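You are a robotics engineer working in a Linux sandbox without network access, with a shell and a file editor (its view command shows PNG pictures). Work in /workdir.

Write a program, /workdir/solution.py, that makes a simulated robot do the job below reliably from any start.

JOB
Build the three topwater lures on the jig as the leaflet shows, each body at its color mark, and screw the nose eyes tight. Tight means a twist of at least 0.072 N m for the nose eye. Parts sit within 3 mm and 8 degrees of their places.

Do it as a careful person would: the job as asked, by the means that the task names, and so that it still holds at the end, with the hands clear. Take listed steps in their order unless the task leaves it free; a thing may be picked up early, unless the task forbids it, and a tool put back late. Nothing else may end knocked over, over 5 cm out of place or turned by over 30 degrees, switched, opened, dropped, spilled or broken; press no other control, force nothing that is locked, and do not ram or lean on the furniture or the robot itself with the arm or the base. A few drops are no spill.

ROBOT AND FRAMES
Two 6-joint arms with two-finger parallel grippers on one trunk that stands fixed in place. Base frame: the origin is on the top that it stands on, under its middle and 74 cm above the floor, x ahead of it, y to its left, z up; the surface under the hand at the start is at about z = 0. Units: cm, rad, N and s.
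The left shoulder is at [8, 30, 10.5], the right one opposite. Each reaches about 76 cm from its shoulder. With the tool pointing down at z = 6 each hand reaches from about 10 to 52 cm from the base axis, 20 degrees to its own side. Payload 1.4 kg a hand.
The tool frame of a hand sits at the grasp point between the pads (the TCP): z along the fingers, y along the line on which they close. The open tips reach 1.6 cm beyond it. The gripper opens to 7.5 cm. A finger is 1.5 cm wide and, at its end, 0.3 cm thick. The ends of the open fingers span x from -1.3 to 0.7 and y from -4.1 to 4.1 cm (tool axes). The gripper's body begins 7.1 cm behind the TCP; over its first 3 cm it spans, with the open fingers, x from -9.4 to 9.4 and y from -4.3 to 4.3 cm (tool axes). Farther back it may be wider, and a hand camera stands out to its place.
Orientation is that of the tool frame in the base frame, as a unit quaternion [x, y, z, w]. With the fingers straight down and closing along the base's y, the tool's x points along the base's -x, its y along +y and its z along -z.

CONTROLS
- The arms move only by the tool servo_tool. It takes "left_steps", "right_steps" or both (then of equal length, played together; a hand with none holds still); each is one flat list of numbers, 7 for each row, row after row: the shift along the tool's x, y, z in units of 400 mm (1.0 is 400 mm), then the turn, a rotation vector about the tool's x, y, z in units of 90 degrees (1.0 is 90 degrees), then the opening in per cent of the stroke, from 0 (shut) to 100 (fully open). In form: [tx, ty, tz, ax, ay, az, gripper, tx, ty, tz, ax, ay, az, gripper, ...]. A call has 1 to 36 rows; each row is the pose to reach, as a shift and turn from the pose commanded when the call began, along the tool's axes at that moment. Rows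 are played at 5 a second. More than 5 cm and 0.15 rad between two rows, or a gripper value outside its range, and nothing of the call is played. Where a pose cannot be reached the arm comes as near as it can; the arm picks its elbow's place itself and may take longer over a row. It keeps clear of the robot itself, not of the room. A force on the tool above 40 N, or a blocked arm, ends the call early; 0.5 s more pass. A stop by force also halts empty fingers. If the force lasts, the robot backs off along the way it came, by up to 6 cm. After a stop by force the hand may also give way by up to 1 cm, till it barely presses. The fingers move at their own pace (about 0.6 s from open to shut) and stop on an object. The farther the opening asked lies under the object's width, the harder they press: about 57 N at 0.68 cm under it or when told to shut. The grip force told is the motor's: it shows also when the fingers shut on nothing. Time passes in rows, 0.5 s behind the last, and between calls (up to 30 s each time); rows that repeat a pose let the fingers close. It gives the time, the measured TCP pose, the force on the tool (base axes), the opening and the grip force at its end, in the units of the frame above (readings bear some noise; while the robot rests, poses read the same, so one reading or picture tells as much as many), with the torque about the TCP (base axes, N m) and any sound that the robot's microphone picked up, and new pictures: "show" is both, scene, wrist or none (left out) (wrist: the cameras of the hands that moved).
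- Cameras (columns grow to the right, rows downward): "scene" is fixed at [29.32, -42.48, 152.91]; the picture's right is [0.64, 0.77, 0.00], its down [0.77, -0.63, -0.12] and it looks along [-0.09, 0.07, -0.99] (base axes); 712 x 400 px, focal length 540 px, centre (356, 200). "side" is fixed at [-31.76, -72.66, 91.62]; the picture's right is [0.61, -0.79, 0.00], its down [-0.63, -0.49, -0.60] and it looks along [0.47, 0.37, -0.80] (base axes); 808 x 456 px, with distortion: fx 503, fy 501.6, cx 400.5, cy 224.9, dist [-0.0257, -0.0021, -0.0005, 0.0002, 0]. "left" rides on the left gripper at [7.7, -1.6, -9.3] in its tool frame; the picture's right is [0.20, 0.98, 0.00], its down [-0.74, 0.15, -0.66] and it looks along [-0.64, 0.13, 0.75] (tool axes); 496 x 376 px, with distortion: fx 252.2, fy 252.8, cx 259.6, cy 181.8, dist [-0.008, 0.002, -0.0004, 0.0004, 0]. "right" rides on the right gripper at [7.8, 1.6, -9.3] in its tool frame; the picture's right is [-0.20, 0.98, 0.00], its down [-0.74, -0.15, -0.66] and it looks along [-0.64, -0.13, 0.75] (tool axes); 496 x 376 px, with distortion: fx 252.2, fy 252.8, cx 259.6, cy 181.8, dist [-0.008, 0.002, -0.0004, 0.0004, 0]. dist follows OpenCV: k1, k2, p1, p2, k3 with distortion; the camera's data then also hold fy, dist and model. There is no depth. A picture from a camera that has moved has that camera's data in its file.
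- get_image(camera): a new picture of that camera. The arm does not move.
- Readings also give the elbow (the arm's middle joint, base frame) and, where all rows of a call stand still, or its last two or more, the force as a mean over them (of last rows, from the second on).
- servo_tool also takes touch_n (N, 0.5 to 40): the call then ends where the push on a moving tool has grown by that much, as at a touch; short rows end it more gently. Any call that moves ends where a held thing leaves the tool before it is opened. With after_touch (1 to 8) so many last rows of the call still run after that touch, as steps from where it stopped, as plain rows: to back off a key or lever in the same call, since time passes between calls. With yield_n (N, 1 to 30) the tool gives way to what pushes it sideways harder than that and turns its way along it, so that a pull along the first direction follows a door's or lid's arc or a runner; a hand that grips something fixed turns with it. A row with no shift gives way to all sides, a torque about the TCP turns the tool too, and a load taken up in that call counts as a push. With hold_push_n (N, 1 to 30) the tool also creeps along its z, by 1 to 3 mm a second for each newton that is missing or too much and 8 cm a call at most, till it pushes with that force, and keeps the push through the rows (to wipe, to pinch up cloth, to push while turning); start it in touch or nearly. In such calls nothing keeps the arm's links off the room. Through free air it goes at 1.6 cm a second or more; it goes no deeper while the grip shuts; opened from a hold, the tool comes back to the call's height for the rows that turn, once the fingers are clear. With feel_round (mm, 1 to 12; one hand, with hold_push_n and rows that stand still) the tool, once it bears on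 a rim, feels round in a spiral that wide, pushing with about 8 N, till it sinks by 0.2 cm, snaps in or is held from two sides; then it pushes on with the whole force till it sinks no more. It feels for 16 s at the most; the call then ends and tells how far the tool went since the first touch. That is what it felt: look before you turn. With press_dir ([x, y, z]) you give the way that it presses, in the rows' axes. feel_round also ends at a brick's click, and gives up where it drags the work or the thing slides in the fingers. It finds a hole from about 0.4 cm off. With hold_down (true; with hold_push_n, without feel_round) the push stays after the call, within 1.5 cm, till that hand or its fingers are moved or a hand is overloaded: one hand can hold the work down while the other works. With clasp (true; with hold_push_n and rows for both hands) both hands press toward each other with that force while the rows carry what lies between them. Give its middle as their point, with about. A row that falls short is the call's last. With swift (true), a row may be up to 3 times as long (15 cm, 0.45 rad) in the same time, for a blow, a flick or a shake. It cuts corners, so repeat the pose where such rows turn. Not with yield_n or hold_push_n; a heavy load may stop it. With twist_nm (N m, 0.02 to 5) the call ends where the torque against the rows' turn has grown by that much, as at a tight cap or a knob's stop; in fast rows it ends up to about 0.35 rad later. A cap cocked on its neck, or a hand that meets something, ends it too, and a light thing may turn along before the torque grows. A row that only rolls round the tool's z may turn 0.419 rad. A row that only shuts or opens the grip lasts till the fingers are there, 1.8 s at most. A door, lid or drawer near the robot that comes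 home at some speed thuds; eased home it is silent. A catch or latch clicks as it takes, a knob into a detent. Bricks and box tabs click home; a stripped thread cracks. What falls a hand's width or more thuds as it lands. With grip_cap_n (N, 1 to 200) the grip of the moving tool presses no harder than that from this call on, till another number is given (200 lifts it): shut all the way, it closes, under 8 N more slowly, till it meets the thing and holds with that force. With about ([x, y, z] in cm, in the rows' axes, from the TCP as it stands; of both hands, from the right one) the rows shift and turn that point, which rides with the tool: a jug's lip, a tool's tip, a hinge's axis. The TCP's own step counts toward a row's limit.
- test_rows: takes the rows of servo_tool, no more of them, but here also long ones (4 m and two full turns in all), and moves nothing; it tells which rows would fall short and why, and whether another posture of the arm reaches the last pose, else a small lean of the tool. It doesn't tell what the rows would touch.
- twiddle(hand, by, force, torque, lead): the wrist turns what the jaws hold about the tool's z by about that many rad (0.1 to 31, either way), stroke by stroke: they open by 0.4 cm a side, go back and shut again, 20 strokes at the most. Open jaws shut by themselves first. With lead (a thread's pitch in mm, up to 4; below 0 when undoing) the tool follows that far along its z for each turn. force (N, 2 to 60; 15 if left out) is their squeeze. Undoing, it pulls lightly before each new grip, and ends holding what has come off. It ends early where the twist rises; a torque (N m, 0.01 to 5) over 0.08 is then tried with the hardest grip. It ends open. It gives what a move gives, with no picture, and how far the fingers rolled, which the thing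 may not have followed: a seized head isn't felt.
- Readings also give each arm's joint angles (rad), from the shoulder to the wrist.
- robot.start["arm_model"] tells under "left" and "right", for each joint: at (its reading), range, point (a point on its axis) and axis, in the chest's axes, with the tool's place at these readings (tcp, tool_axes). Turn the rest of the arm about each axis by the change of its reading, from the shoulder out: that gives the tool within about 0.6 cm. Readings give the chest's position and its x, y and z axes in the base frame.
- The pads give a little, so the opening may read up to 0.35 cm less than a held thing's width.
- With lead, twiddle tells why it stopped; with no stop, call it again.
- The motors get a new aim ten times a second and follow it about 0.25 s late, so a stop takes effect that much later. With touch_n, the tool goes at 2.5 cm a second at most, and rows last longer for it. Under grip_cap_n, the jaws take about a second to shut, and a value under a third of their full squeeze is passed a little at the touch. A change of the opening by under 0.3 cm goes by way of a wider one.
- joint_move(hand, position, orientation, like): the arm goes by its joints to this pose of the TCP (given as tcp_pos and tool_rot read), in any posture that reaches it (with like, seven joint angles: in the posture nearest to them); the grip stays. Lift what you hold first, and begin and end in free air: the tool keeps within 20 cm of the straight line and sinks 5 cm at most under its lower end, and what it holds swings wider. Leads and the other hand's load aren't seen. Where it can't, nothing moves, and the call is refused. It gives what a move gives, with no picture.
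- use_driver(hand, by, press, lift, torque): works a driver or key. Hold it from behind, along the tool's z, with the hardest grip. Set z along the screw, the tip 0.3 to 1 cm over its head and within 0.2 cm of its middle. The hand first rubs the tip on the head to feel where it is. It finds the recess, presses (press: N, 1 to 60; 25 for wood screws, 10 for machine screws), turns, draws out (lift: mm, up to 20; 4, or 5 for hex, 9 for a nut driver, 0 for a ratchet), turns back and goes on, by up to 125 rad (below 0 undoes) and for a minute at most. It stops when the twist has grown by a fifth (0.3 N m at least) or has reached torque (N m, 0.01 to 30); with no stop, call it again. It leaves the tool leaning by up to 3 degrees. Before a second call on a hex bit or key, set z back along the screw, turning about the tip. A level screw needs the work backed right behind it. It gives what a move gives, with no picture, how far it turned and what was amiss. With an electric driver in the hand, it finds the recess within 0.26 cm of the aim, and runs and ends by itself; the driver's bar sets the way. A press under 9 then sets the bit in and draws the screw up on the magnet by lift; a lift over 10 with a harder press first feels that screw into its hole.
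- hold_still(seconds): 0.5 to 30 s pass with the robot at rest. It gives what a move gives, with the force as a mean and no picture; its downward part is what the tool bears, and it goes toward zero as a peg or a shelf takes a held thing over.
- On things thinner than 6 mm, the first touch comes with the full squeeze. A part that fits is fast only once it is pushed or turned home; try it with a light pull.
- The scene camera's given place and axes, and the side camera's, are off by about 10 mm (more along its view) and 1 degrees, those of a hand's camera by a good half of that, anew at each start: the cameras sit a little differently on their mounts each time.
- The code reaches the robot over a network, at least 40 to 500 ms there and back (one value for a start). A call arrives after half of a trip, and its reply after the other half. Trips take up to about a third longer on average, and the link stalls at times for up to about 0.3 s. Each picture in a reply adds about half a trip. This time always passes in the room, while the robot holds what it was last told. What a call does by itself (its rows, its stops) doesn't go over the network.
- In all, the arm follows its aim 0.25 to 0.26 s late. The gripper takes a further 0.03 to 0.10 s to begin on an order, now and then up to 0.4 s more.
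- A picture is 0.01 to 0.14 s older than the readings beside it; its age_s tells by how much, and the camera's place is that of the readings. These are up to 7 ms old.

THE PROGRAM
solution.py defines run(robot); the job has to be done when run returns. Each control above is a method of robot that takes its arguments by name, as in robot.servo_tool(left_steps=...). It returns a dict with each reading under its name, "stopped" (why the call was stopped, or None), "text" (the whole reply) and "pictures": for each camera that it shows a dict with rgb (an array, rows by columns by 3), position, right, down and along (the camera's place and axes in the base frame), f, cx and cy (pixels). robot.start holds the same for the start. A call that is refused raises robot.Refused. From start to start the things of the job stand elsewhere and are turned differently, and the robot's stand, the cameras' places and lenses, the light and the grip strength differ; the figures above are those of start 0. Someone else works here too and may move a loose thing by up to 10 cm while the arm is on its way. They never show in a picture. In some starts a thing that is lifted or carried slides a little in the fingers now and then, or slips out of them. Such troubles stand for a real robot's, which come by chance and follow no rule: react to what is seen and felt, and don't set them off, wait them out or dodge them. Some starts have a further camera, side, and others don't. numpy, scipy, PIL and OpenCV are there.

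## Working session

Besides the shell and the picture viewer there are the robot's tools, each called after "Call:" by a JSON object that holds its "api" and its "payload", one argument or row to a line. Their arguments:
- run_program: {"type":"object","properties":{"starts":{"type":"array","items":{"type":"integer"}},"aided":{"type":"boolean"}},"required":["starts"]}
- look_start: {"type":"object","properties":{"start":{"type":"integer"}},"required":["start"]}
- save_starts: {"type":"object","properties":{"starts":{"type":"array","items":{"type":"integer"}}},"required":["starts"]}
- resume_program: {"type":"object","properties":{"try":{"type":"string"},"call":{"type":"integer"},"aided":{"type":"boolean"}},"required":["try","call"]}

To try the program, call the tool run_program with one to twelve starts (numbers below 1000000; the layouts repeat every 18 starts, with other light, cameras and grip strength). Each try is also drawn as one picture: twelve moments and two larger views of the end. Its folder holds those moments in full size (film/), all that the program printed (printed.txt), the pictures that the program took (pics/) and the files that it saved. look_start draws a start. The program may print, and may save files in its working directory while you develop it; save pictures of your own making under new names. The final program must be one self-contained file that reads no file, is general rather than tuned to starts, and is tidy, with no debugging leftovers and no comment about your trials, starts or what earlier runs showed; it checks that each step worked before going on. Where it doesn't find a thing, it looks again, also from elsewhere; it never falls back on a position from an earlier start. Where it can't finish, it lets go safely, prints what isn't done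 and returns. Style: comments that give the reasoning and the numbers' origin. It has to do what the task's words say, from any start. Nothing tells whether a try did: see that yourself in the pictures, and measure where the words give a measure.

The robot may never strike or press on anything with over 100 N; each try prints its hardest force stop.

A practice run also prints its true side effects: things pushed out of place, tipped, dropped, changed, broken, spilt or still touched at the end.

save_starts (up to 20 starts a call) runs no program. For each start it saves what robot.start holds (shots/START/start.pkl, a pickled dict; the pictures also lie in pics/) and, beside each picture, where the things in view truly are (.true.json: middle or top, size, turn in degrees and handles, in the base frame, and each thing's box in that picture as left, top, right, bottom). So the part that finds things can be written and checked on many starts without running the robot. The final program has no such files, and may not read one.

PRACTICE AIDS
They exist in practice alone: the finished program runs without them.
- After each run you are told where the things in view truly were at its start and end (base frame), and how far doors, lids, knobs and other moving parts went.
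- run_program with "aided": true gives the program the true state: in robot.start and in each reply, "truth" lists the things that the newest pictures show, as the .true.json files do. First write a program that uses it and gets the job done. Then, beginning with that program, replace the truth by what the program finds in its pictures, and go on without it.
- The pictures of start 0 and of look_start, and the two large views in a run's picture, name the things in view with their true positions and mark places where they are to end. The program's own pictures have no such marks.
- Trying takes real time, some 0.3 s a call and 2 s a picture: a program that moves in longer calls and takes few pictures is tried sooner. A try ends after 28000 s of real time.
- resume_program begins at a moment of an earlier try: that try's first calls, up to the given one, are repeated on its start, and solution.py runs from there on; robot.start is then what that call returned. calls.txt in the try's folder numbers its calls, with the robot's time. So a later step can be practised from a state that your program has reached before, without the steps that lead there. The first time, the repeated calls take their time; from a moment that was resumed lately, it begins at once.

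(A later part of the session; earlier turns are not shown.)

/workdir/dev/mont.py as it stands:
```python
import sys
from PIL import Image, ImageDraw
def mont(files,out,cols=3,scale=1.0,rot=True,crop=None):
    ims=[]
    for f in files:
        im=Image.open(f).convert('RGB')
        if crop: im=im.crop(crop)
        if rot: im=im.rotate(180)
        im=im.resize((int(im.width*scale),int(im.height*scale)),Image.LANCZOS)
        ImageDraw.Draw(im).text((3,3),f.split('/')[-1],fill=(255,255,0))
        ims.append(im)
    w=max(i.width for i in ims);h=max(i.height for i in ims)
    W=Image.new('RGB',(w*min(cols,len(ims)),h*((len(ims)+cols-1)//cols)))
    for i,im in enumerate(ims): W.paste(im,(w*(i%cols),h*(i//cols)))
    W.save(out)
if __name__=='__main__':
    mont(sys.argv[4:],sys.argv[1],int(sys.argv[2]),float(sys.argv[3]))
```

View /workdir/pics/a.png

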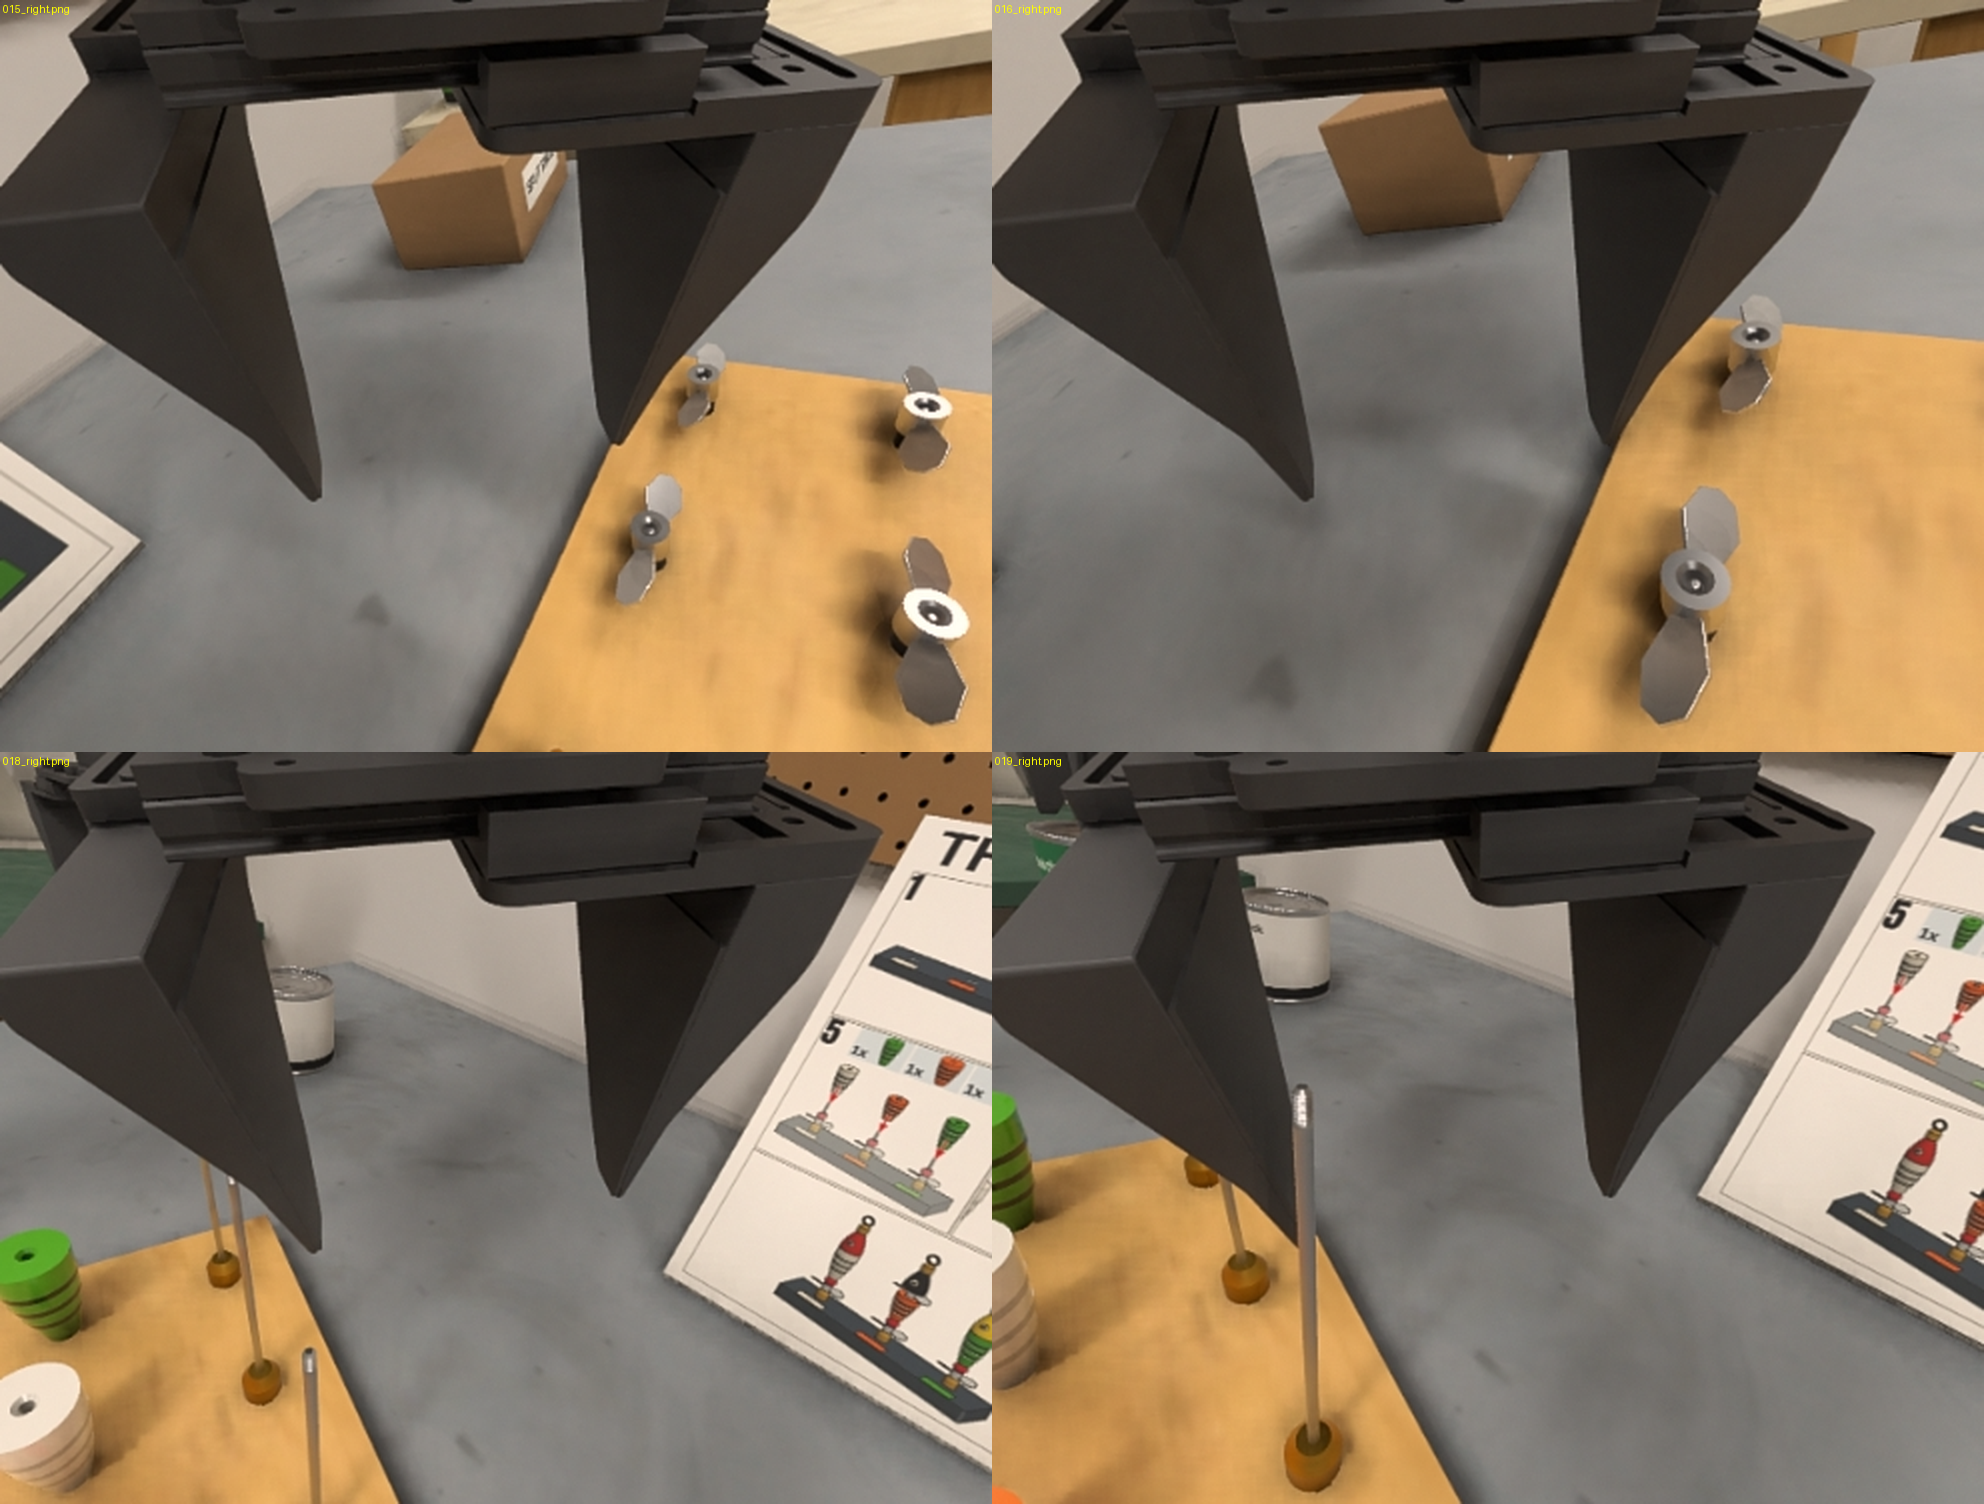

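View /workdir/pics/b.png

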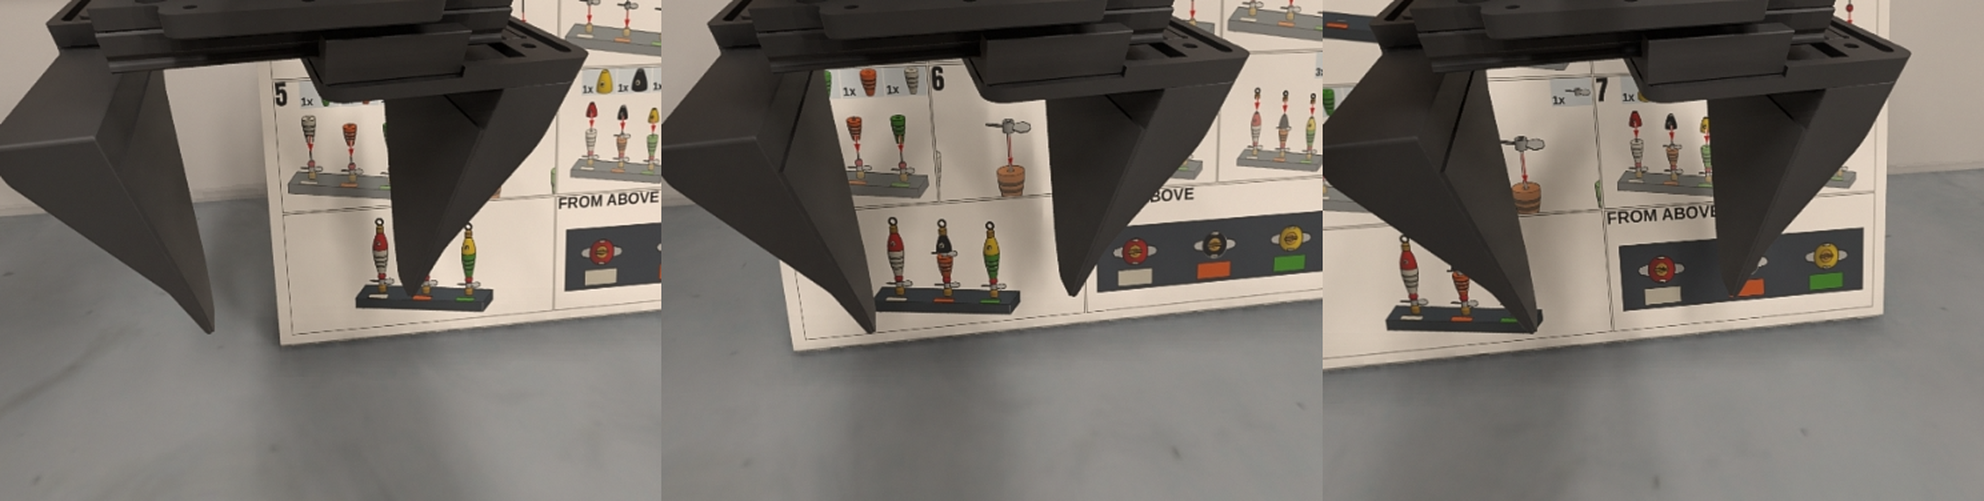

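```bash
cd /workdir
cat > dev/kin.py <<'EOF'
import numpy as np
from scipy.spatial.transform import Rotation as Rot
def rotm(v):
    a=np.linalg.norm(v)
    if a<1e-12: return np.eye(3)
    k=np.asarray(v)/a; K=np.array([[0,-k[2],k[1]],[k[2],0,-k[0]],[-k[1],k[0],0]])
    return np.eye(3)+np.sin(a)*K+(1-np.cos(a))*K@K
def rotv(R): return Rot.from_matrix(R).as_rotvec()
class Kin:
    def __init__(s,start,h='right'):
        m=start['arm_model'][h]; s.idx=[0,1,3,4,5,6]
        c=np.array(start['chest position']);
        s.at=np.array(m['at'])[s.idx]; s.rng=np.array(m['range'])[s.idx]
        s.pt=np.array(m['point'])[s.idx]+c; s.ax=np.array(m['axis'])[s.idx]; s.ax/=np.linalg.norm(s.ax,axis=1)[:,None]
        s.tcp=np.array(m['tcp'])+c; s.R=Rot.from_matrix(np.array(m['tool_axes']).T).as_matrix()
    def fk(s,q,jac=False):
        R=np.eye(3);t=np.zeros(3);P=[];A=[]
        for i in range(6):
            P.append(R@s.pt[i]+t);A.append(R@s.ax[i])
            Ri=rotm(s.ax[i]*(q[i]-s.at[i])); t=R@(s.pt[i]-Ri@s.pt[i])+t; R=R@Ri
        p=R@s.tcp+t
        if jac:
            P=np.array(P);A=np.array(A)
            return p,R@s.R,np.vstack([np.cross(A,p-P).T,A.T])
        return p,R@s.R
    def ik(s,p,R,q0=None):
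        q=np.array(s.at if q0 is None else q0,float)
        if q0 is None: q[0]=np.arctan2(p[1]-s.pt[0][1],p[0]-s.pt[0][0])*s.ax[0][2]
        for it in range(60):
            pp,RR,J=s.fk(q,True); e=np.r_[p-pp,rotv(R@RR.T)*20]; J=J.copy();J[3:]*=20
            if np.abs(e).max()<1e-4: return q
            d=np.linalg.solve(J.T@J+0.01*np.eye(6),J.T@e); q+=d*min(1,0.3/np.abs(d).max())
        return None
    def margin(s,q): return -9 if q is None else np.minimum(q-s.rng[:,0],s.rng[:,1]-q).min()
def down(yaw=0, pitch=0):
    R0=np.array([[-1,0,0],[0,1,0],[0,0,-1.]])
    return Rot.from_euler('z',yaw,degrees=True).as_matrix()@Rot.from_euler('y',-pitch,degrees=True).as_matrix()@R0
EOF
cat > dev/t1.py <<'EOF'
import sys;sys.path.insert(0,'dev')
from kin import *
import pickle,re
np.set_printoptions(precision=3,suppress=True,linewidth=150)
st=pickle.load(open('shots/0/start.pkl','rb'));K=Kin(st)
T=open('runs/003_start0/printed.txt').read().split('cmd ')[1:]
p0=np.array(st['right_tcp_pos'])
for b in T[:9]:
    g=lambda k:np.array(eval(re.search(k+r': (\[.*\])',b).group(1)))
    c=re.findall(r'\[([^\]]*)\]',b)[:2]; cp=np.array(c[0].split(),float); cR=Rot.from_quat(np.array(c[1].split(),float)).as_matrix()
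    q=g('right_joint angles')[K.idx]; p,R=K.fk(q)
    print(p-g('right_tcp_pos'), rotv(R@Rot.from_quat(g('right_tool_rot')).as_matrix().T), 'qcmd-q',K.ik(cp,cR,q)-q, g('right_force'))
for xy in [(21,-27),(21,-35),(21,-43),(26,-35),(38,-2),(39,-72),(50,-63),(59.5,-54.7),(11,-15),(6.3,-7.3)]:
    az=np.degrees(np.arctan2(xy[1]+30,xy[0]-6))
    out=[]
    for pitch in [0,5,10,15,20,30,45]:
        zs=[z for z in np.arange(2,32,.5) if K.margin(K.ik(np.r_[xy,z],down(az,pitch)))>0.0]
        out.append(f'{pitch}:{min(zs)}-{max(zs)}' if zs else f'{pitch}:none')
    print(xy,round(az),out)
EOF
python3 dev/t1.py
```

```text
[-0.019  0.026  0.025] [ 0.001  0.    -0.   ] qcmd-q [-0.002 -0.006  0.009 -0.01   0.011 -0.002] [1.4 0.2 1.1]
[-0.012  0.004  0.057] [ 0.    -0.002 -0.   ] qcmd-q [ 0.003  0.015 -0.015  0.011  0.013  0.011] [-4.5 -2.2 -4.4]
[ 0.028  0.039 -0.033] [ 0.    -0.     0.001] qcmd-q [-0.002  0.006 -0.003  0.006 -0.008 -0.004] [-4.7  2.6 -4.9]
[0.014 0.032 0.003] [-0.    -0.001 -0.   ] qcmd-q [-0.006  0.018 -0.02   0.015 -0.01  -0.007] [-4.4  2.5 -3.3]
[-0.004  0.058 -0.045] [ 0.001  0.003 -0.   ] qcmd-q [-0.001 -0.015  0.002 -0.006  0.011  0.007] [-2.3 -0.5 -1.7]
[0.011 0.002 0.044] [-0.001 -0.002  0.002] qcmd-q [ 0.003  0.003  0.008 -0.001  0.012  0.013] [-5.4 -1.6 -4.8]
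[-0.004 -0.02  -0.038] [-0.001  0.    -0.001] qcmd-q [-0.001 -0.004  0.021 -0.015 -0.009  0.005] [2.1 0.4 2.5]
[ 0.021  0.009 -0.004] [ 0.001 -0.002  0.001] qcmd-q [-0.002 -0.016  0.013 -0.01  -0.013 -0.008] [ 4.1 -0.6  0.6]
[ 0.006  0.041 -0.026] [-0.001  0.002 -0.001] qcmd-q [-0.005  0.018 -0.021  0.011 -0.014 -0.009] [-5.3  2.1 -3.1]
(21, -27) 11 ['0:2.0-17.0', '5:2.0-18.0', '10:2.0-19.5', '15:2.0-21.0', '20:2.0-23.0', '30:2.0-26.5', '45:2.0-31.5']
(21, -35) -18 ['0:2.0-17.0', '5:2.0-18.5', '10:2.0-20.0', '15:2.0-21.5', '20:2.0-23.0', '30:2.0-27.0', '45:2.0-31.5']
(21, -43) -41 ['0:2.0-17.5', '5:2.0-19.5', '10:2.0-21.0', '15:2.0-23.0', '20:2.0-24.5', '30:2.0-29.0', '45:2.0-31.5']
(26, -35) -14 ['0:2.0-17.5', '5:2.0-19.5', '10:2.0-21.0', '15:2.0-23.0', '20:2.0-25.0', '30:2.0-29.0', '45:2.0-31.5']
(38, -2) 41 ['0:2.0-8.5', '5:2.0-12.0', '10:2.0-15.0', '15:2.0-18.0', '20:2.0-21.0', '30:2.0-26.5', '45:2.0-31.5']
(39, -72) -52 ['0:none', '5:none', '10:none', '15:none', '20:2.0-7.0', '30:2.0-15.5', '45:2.0-25.5']
(50, -63) -37 ['0:none', '5:none', '10:none', '15:none', '20:2.0-2.5', '30:2.0-13.0', '45:2.0-24.0']
(59.5, -54.7) -25 ['0:none', '5:none', '10:none', '15:none', '20:none', '30:2.0-4.5', '45:2.0-18.5']
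(11, -15) 72 ['0:2.0-17.0', '5:2.0-18.5', '10:2.0-20.0', '15:2.0-21.5', '20:2.0-23.0', '30:2.0-27.0', '45:2.0-31.5']
(6.3, -7.3) 89 ['0:2.0-18.0', '5:2.0-19.5', '10:2.0-21.5', '15:2.0-23.5', '20:2.0-25.5', '30:2.0-29.5', '45:2.0-31.5']
```

```bash
cd /workdir; cat dev/kin.py > dev/base1.py; cat >> dev/base1.py <<'EOF'
import pickle,cv2
np.set_printoptions(precision=3,suppress=True,linewidth=170)
class Arm:
    def __init__(s,robot,h='right'):
        s.r=robot;s.h=h;s.last=robot.start;s.K=Kin(pickle.load(open('/workdir/shots/0/start.pkl','rb')),h) if 'arm_model' not in robot.start else Kin(robot.start,h)
        s.p=np.array(s.last[h+'_tcp_pos'],float);s.R=Rot.from_quat(s.last[h+'_tool_rot']).as_matrix();s.g=100;s.log=[]
    def rows(s,poses):
        rows=[]
        for p,R,g in poses: rows+=list(s.R.T@(np.array(p,float)-s.p)/40)+list(rotv(s.R.T@R)/(np.pi/2))+[g]
        return [float(x) for x in rows]
    def go(s,p,R=None,g=None,show=None,step=3.0,hold=1,tag='',**kw):
        R=s.R if R is None else R; g=s.g if g is None else g; p=np.array(p,float)
        w=rotv(s.R.T@R)
        n=int(max(1,np.ceil(np.linalg.norm(p-s.p)/step),np.ceil(np.linalg.norm(w)/0.12)))
        poses=[(s.p+(p-s.p)*i/n,s.R@rotm(w*i/n),g) for i in list(range(1,n+1))+[n]*hold]
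        a={s.h+'_steps':s.rows(poses),'show':show or 'none'}
        s.last=s.r.servo_tool(**a,**kw); s.p=p;s.R=R;s.g=g
        s.log.append(dict(cp=p,cR=R,g=g,tag=tag,r=s.last))
        extra=[l for l in s.last['text'].split('\n') if not l.startswith(('left_','right_','chest','time','right joints allow'))]
        print(tag,'cmd',p,'got',s.last[s.h+'_tcp_pos'],'F',s.last[s.h+'_force'],'w',s.last[s.h+'_width'],s.last['stopped'],extra)
        return s.last
    def save(s): pickle.dump(s.log,open('log.pkl','wb'))
EOF
cat dev/base1.py > solution.py; cat >> solution.py <<'EOF'
def run(robot):
    a=Arm(robot)
    a.go([30,-33,15],down(0,0))
    for xy in [(21,-27),(21,-35)]:
      az=np.degrees(np.arctan2(xy[1]+30,xy[0]-6))
      for pitch in [0,10,20,30]:
        for dy in [0,-25,25,-50,50]:
            R=down(az+dy,pitch)
            zs=[16,14,12,10,8,6,4]
            r=robot.test_rows(right_steps=a.rows([(np.r_[xy,z],R,30) for z in zs]))
            print(xy,pitch,dy,r['text'].replace('\n',' | ')[:400] if isinstance(r,dict) else r)
    print(r.keys())
    a.go([23,-35,15],down(0,0),show='wrist')
    a.go([22,-35,8],down(0,0),show='wrist')
    a.go([22,-35,5],down(0,0),show='wrist')
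    a.go([22,-35,5],down(0,0),g=50,show='wrist')
    a.go([22,-35,5],down(0,0),g=20,show='wrist')
    a.go([22,-35,5],down(0,0),g=0,show='wrist')
    a.go([22,-35,12],down(0,0),g=100)
    a.go([18,-56,12],down(-65,0),show='wrist')
    a.go([13,-59,7],down(-65,0),show='wrist')
    a.go([19,-59,8],down(-65,0),show='wrist')
    a.go([22,-58,8],down(-20,10),show='wrist')
    a.go([22,-58,18],down(-20,20))
    a.go([16,-16,18],down(45,20),show='wrist')
    a.go([13,-12,9],down(45,10),show='wrist')
    a.go([14,-6,9],down(45,10),show='wrist')
    a.go([14,-12,18],down(45,20))
    a.save()
EOF
```

```text
(no output)
```

Call:
{"api": "run_program", "payload": {
  "starts": [0],
  "aided": true
}}

```text
start 0: the program ran to its end; ended at 36 s after 57 calls; force stops 0; side effects: none; picture: runs/004_start0/film.png
truly, at the start (base frame, cm): lure jig middle [21.0, -35.0, 1.1], turned -90.0 degrees; lure shaft middle [29.9, -2.9, 7.2], turned -109.0 degrees; propeller middle [19.5, -66.6, 3.2], turned -95.0 degrees; red bead middle [13.1, -59.4, 3.3], turned -95.0 degrees; white lure body middle [21.6, -6.9, 4.3], turned -109.0 degrees; red lure head middle [13.4, -11.0, 3.4], turned -109.0 degrees; lure shaft middle [27.8, -9.1, 7.2], turned -109.0 degrees; propeller middle [18.9, -73.4, 3.2], turned -95.0 degrees; red bead middle [12.5, -65.8, 3.3], turned -95.0 degrees; orange lure body middle [19.5, -13.1, 3.8], turned -109.0 degrees; propeller middle [25.8, -67.2, 3.2], turned -95.0 degrees; black lure head middle [17.6, 1.3, 3.4], turned -109.0 degrees; lure shaft middle [25.6, -15.2, 7.2], turned -109.0 degrees; propeller middle [25.2, -74.0, 3.2], turned -95.0 degrees; red bead middle [12.0, -72.3, 3.3], turned -95.0 degrees; green lure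 body middle [23.7, -0.8, 4.3], turned -109.0 degrees
truly, at the end (base frame, cm): lure jig middle [21.0, -35.0, 1.1], turned -90.0 degrees; lure shaft middle [29.9, -2.9, 7.2], turned -109.0 degrees; propeller middle [19.5, -66.6, 3.2], turned -95.0 degrees; red bead middle [13.1, -59.4, 3.3], turned -95.0 degrees; white lure body middle [21.6, -6.9, 4.3], turned -109.0 degrees; red lure head middle [13.4, -11.0, 3.4], turned -109.0 degrees; lure shaft middle [27.8, -9.1, 7.2], turned -109.0 degrees; propeller middle [18.9, -73.4, 3.2], turned -95.0 degrees; red bead middle [12.5, -65.8, 3.3], turned -95.0 degrees; orange lure body middle [19.5, -13.1, 3.8], turned -109.0 degrees; propeller middle [25.8, -67.2, 3.2], turned -95.0 degrees; black lure head middle [17.6, 1.3, 3.4], turned -109.0 degrees; lure shaft middle [25.6, -15.2, 7.2], turned -109.0 degrees; propeller middle [25.2, -74.0, 3.2], turned -95.0 degrees; red bead middle [12.0, -72.3, 3.3], turned -95.0 degrees; green lure body middle [23.7, -0.8, 4.3], turned -109.0 degrees
 last pose from here; it does with the tool turned by [-0.471, 0.157, -0.175] rad about the base axes)
(21, -35) 20 -25 every row is in reach
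(21, -35) 20 25 right hand would fall short: row 5, 6, 7 (row 5: the arm would meet the robot's body; short by 1.4 cm and 0.0 rad; no clear posture reaches the last pose from here; it does with the tool turned by [0.157, 0.209, 0.07] rad about the base axes)
(21, -35) 20 -50 every row is in reach
(21, -35) 20 50 every row is in reach
(21, -35) 30 0 right hand would fall short: row 3, 4, 5, 6, 7 (row 3: the arm would meet the robot's body; short by 0.7 cm and 0.0 rad; no clear posture reaches the last pose from here; it does with the tool turned by [-0.436, 0.14, -0.262] rad about the base axes)
(21, -35) 30 -25 every row is in reach
(21, -35) 30 25 right hand would fall short: row 4, 5, 6, 7 (row 4: the arm would meet the robot's body; short by 1.2 cm and 0.0 rad; no clear posture reaches the last pose from here; it does with the tool turned by [0.14, 0.209, 0.087] rad about the base axes)
(21, -35) 30 -50 every row is in reach
(21, -35) 30 50 every row is in reach
dict_keys(['stopped', 'text', 'every row is in reach', 'truth', 'pictures'])
 cmd [ 23. -35.  15.] got [23.38, -34.9, 14.96] F [1.5, 0.8, -0.7] w 7.5 None []
 cmd [ 22. -35.   8.] got [22.08, -34.75, 8.09] F [2.8, 0.0, 2.6] w 7.5 None []
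 cmd [ 22. -35.   5.] got [22.2, -34.83, 5.34] F [0.1, 0.5, 2.2] w 7.5 None []
 cmd [ 22. -35.   5.] got [22.11, -34.84, 5.24] F [-0.1, -0.2, 1.7] w 3.81 None []
 cmd [ 22. -35.   5.] got [21.97, -34.81, 5.17] F [0.3, 0.4, 0.8] w 1.5 None []
 cmd [ 22. -35.   5.] got [21.96, -34.81, 5.15] F [-0.6, 0.5, 0.9] w 0.01 None []
 cmd [ 22. -35.  12.] got [21.95, -34.87, 11.7] F [0.6, 0.3, -2.0] w 7.5 None []
 cmd [ 18. -56.  12.] got [18.13, -55.93, 12.04] F [-2.1, 7.2, -4.8] w 7.5 None []
 cmd [ 13. -59.   7.] got [13.03, -59.08, 7.59] F [1.4, 0.2, 2.1] w 7.5 None []
 cmd [ 19. -59.   8.] got [18.91, -59.12, 8.14] F [-2.6, 5.0, -0.8] w 7.5 None []
 cmd [ 22. -58.   8.] got [21.78, -58.12, 7.63] F [2.8, -3.0, 0.5] w 7.5 None []
 cmd [ 22. -58.  18.] got [22.14, -58.18, 17.23] F [0.9, -0.2, -2.4] w 7.5 None []
 cmd [ 16. -16.  18.] got [15.63, -16.45, 17.49] F [-0.2, -1.7, -3.0] w 7.5 None []
 cmd [ 13. -12.   9.] got [13.26, -12.24, 9.26] F [0.4, -0.4, 1.7] w 7.5 None []
 cmd [14. -6.  9.] got [13.81, -6.57, 8.68] F [-0.8, -3.7, -1.1] w 7.5 None []
 cmd [ 14. -12.  18.] got [13.85, -11.9, 17.53] F [-0.6, 0.4, -1.8] w 7.5 None []
```

```bash
cd /workdir; grep '^(21' runs/004_start0/printed.txt | cut -c1-90 | sed 's/right hand would fall short//'; ls runs/004_start0 runs/004_start0/pics | tr '\n' ' '; P=runs/004_start0/pics; python3 dev/mont.py pics/a.png 3 1.35 $(ls $P/0*_right.png | tail -n +2 | head -6); python3 dev/mont.py pics/b.png 3 1.35 $(ls $P/0*_right.png | tail -n +8)
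```

```text
(21, -27) 0 0 : row 7 (row 7: the arm would meet the robot's bo
(21, -27) 0 -25 every row is in reach
(21, -27) 0 25 : row 7 (row 7: the arm would meet the robot's b
(21, -27) 0 -50 every row is in reach
(21, -27) 0 50 every row is in reach
(21, -27) 10 0 : row 5, 6, 7 (row 5: the arm would meet the rob
(21, -27) 10 -25 every row is in reach
(21, -27) 10 25 : row 6, 7 (row 6: the arm would meet the robot
(21, -27) 10 -50 every row is in reach
(21, -27) 10 50 every row is in reach
(21, -27) 20 0 : row 4, 5, 6, 7 (row 4: the arm would meet the 
(21, -27) 20 -25 every row is in reach
(21, -27) 20 25 : row 5, 6, 7 (row 5: the arm would meet the ro
(21, -27) 20 -50 every row is in reach
(21, -27) 20 50 every row is in reach
(21, -27) 30 0 : row 3, 4, 5, 6, 7 (row 3: the arm would meet t
(21, -27) 30 -25 every row is in reach
(21, -27) 30 25 : row 4, 5, 6, 7 (row 4: the arm would meet the
(21, -27) 30 -50 every row is in reach
(21, -27) 30 50 every row is in reach
(21, -35) 0 0 every row is in reach
(21, -35) 0 -25 every row is in reach
(21, -35) 0 25 every row is in reach
(21, -35) 0 -50 every row is in reach
(21, -35) 0 50 every row is in reach
(21, -35) 10 0 : row 6, 7 (row 6: the arm would meet the robot'
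(21, -35) 10 -25 every row is in reach
(21, -35) 10 25 : row 6, 7 (row 6: the arm would meet the robot
(21, -35) 10 -50 every row is in reach
(21, -35) 10 50 every row is in reach
(21, -35) 20 0 : row 4, 5, 6, 7 (row 4: the arm would meet the 
(21, -35) 20 -25 every row is in reach
(21, -35) 20 25 : row 5, 6, 7 (row 5: the arm would meet the ro
(21, -35) 20 -50 every row is in reach
(21, -35) 20 50 every row is in reach
(21, -35) 30 0 : row 3, 4, 5, 6, 7 (row 3: the arm would meet t
(21, -35) 30 -25 every row is in reach
(21, -35) 30 25 : row 4, 5, 6, 7 (row 4: the arm would meet the
(21, -35) 30 -50 every row is in reach
(21, -35) 30 50 every row is in reach
runs/004_start0: calls.txt film film.png log.pkl pics printed.txt solution.py  runs/004_start0/pics: 000_left.json 000_left.png 000_right.json 000_right.png 000_scene.json 000_scene.png 000_side.json 000_side.png 043_right.json 043_right.png 044_right.json 044_right.png 046_right.json 046_right.png 047_right.json 047_right.png 048_right.json 048_right.png 049_right.json 049_right.png 052_right.json 052_right.png 053_right.json 053_right.png 055_right.json 055_right.png 056_right.json 056_right.png 059_right.json 059_right.png 060_right.json 060_right.png 062_right.json 062_right.png 
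```

View /workdir/pics/a.png

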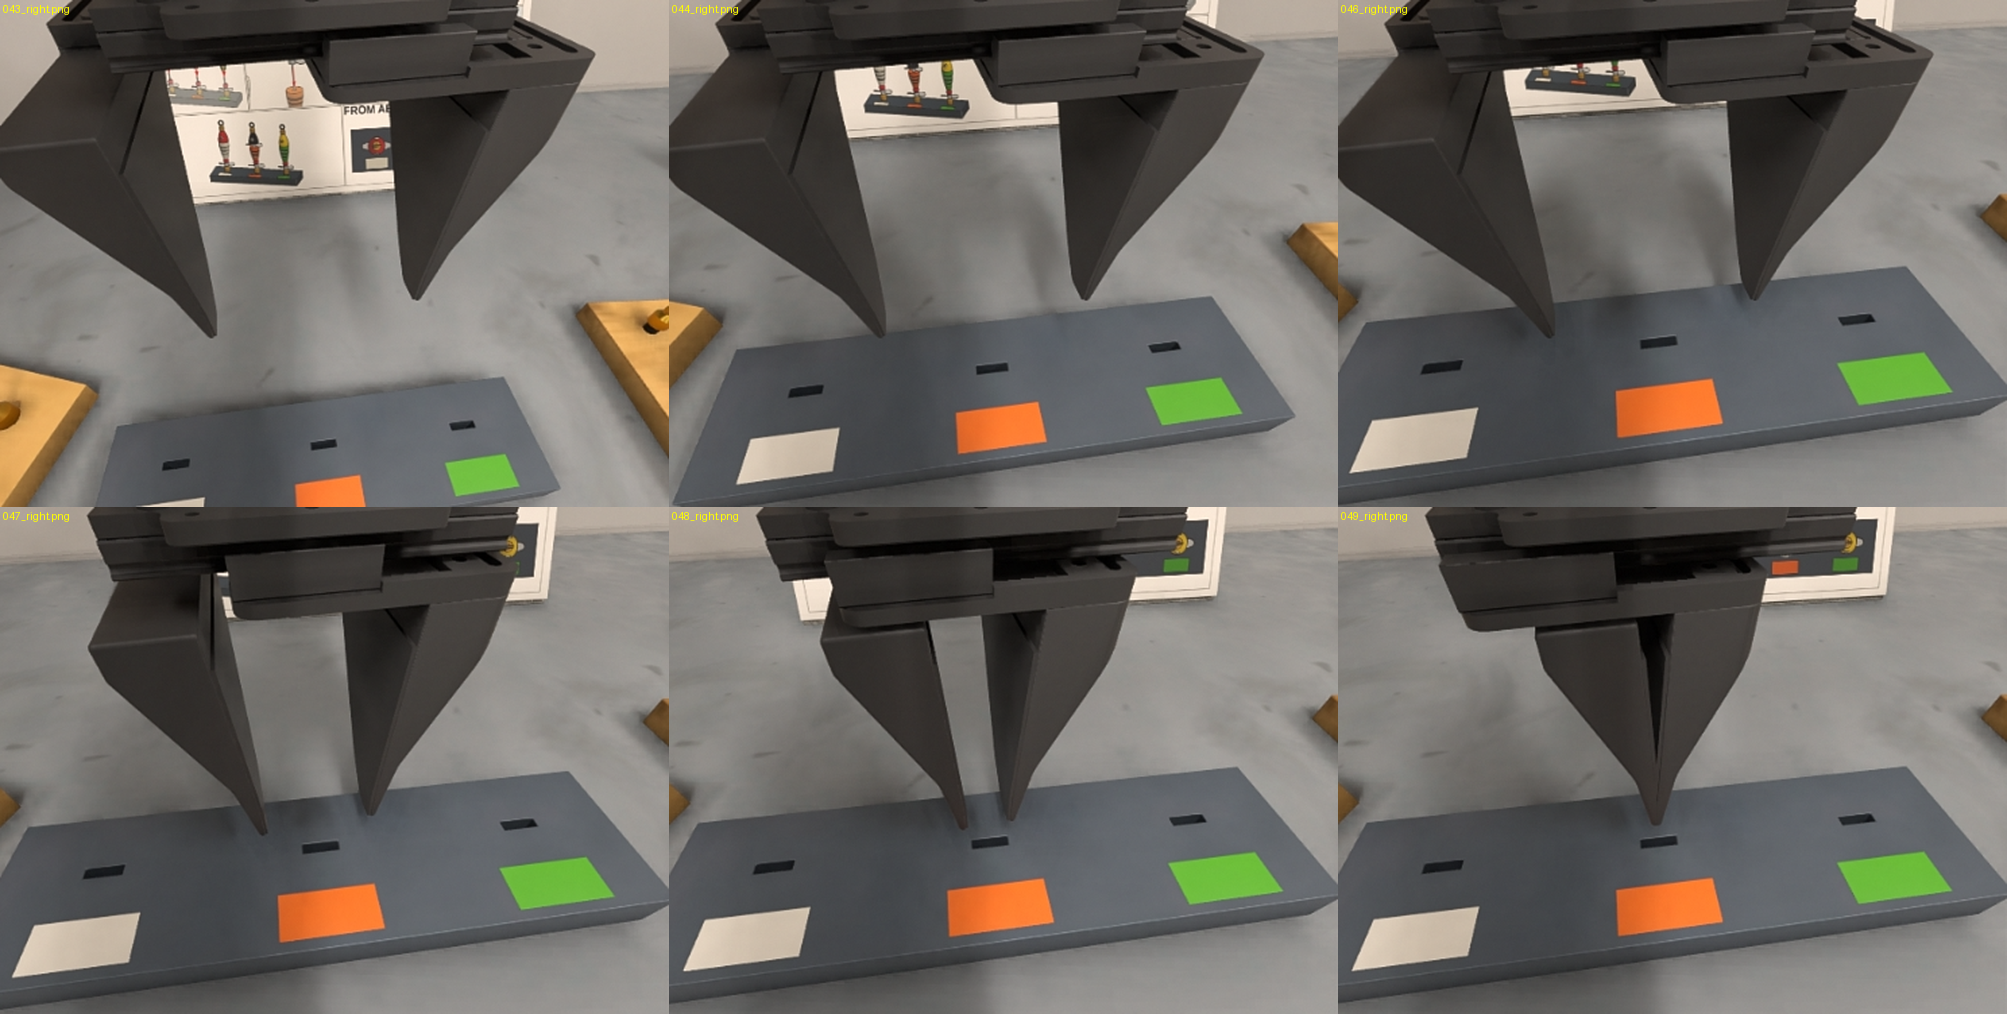

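View /workdir/pics/b.png

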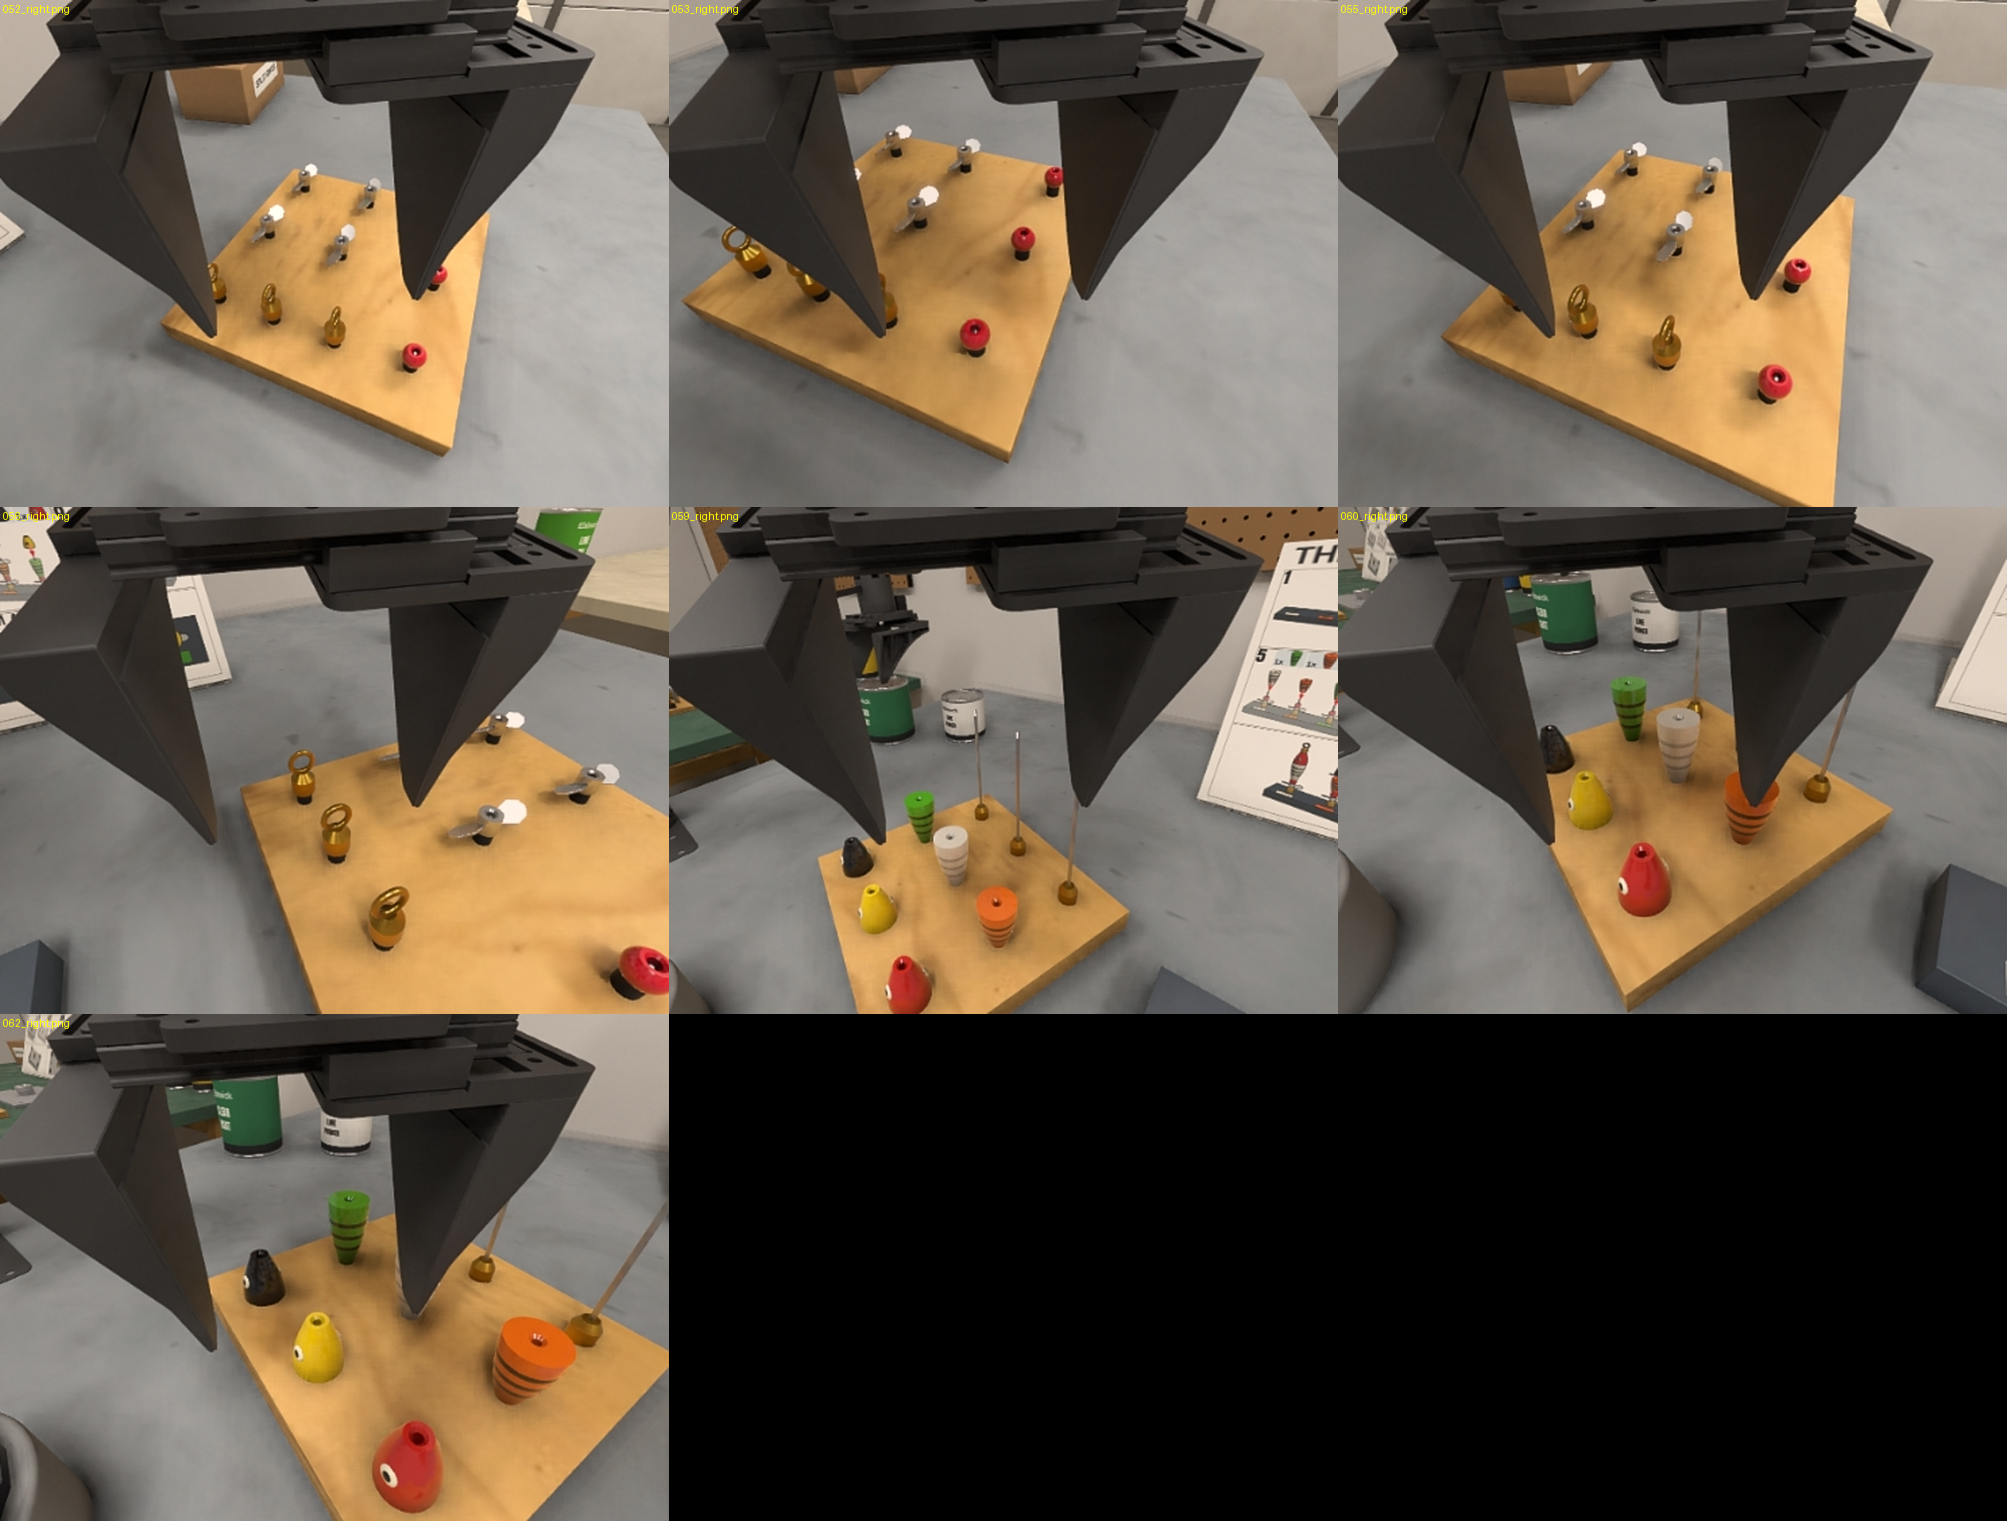

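```bash
cd /workdir
python3 dev/mont.py pics/a.png 6 0.66 $(for s in $(seq 0 17); do echo shots/$s/pics/000_right.png; done); python3 - <<'EOF'
import pickle,numpy as np
from scipy.spatial.transform import Rotation as Rot
np.set_printoptions(precision=3,suppress=True,linewidth=170)
for s in range(18):
    d=pickle.load(open(f'/workdir/shots/{s}/start.pkl','rb')); c=d['pictures']['right']
    R=Rot.from_quat(d['right_tool_rot']).as_matrix()
    print(s,R.T@(c['position']-d['right_tcp_pos']),R.T@c['right'],R.T@c['along'],c['f'],c.get('fy'),c['cx'],c['cy'],c.get('dist'))
EOF
```

```text
0 [ 7.799  1.597 -9.33 ] [-0.202  0.979  0.001] [-0.643 -0.133  0.754] 252.2 252.8 259.6 181.8 [-0.008  0.002 -0.     0.     0.   ]
1 [ 7.775  1.596 -9.357] [-0.204  0.979 -0.004] [-0.642 -0.131  0.755] 252.2 252.8 259.6 181.8 [-0.008  0.002 -0.     0.     0.   ]
2 [ 7.767  1.575 -9.361] [-0.203  0.979 -0.002] [-0.642 -0.132  0.755] 252.2 252.8 259.6 181.8 [-0.008  0.002 -0.     0.     0.   ]
3 [ 7.727  1.538 -9.322] [-0.202  0.979 -0.001] [-0.642 -0.132  0.755] 252.2 252.8 259.6 181.8 [-0.008  0.002 -0.     0.     0.   ]
4 [ 7.708  1.537 -9.341] [-0.202  0.979  0.   ] [-0.642 -0.133  0.755] 252.2 252.8 259.6 181.8 [-0.008  0.002 -0.     0.     0.   ]
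5 [ 7.766  1.596 -9.332] [-0.203  0.979 -0.002] [-0.643 -0.131  0.755] 252.2 252.8 259.6 181.8 [-0.008  0.002 -0.     0.     0.   ]
6 [ 7.735  1.624 -9.341] [-0.203  0.979 -0.002] [-0.642 -0.132  0.755] 252.2 252.8 259.6 181.8 [-0.008  0.002 -0.     0.     0.   ]
7 [ 7.716  1.58  -9.365] [-0.203  0.979 -0.002] [-0.641 -0.131  0.756] 252.2 252.8 259.6 181.8 [-0.008  0.002 -0.     0.     0.   ]
8 [ 7.735  1.65  -9.314] [-0.203  0.979 -0.001] [-0.644 -0.133  0.754] 252.2 252.8 259.6 181.8 [-0.008  0.002 -0.     0.     0.   ]
9 [ 7.721  1.613 -9.343] [-0.203  0.979  0.   ] [-0.642 -0.134  0.755] 252.2 252.8 259.6 181.8 [-0.008  0.002 -0.     0.     0.   ]
10 [ 7.726  1.618 -9.349] [-0.204  0.979 -0.002] [-0.642 -0.133  0.755] 252.2 252.8 259.6 181.8 [-0.008  0.002 -0.     0.     0.   ]
11 [ 7.802  1.638 -9.312] [-0.202  0.979  0.   ] [-0.644 -0.133  0.753] 252.2 252.8 259.6 181.8 [-0.008  0.002 -0.     0.     0.   ]
12 [ 7.699  1.57  -9.361] [-0.201  0.98  -0.   ] [-0.642 -0.131  0.756] 252.2 252.8 259.6 181.8 [-0.008  0.002 -0.     0.     0.   ]
13 [ 7.774  1.565 -9.359] [-0.202  0.979 -0.001] [-0.644 -0.132  0.753] 252.2 252.8 259.6 181.8 [-0.008  0.002 -0.     0.     0.   ]
14 [ 7.791  1.593 -9.365] [-0.201  0.98  -0.001] [-0.643 -0.131  0.755] 252.2 252.8 259.6 181.8 [-0.008  0.002 -0.     0.     0.   ]
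15 [ 7.766  1.65  -9.323] [-0.204  0.979  0.001] [-0.644 -0.135  0.753] 252.2 252.8 259.6 181.8 [-0.008  0.002 -0.     0.     0.   ]
16 [ 7.691  1.601 -9.332] [-0.203  0.979  0.002] [-0.643 -0.134  0.754] 252.2 252.8 259.6 181.8 [-0.008  0.002 -0.     0.     0.   ]
17 [ 7.758  1.605 -9.347] [-0.203  0.979 -0.002] [-0.644 -0.131  0.754] 252.2 252.8 259.6 181.8 [-0.008  0.002 -0.     0.     0.   ]
```

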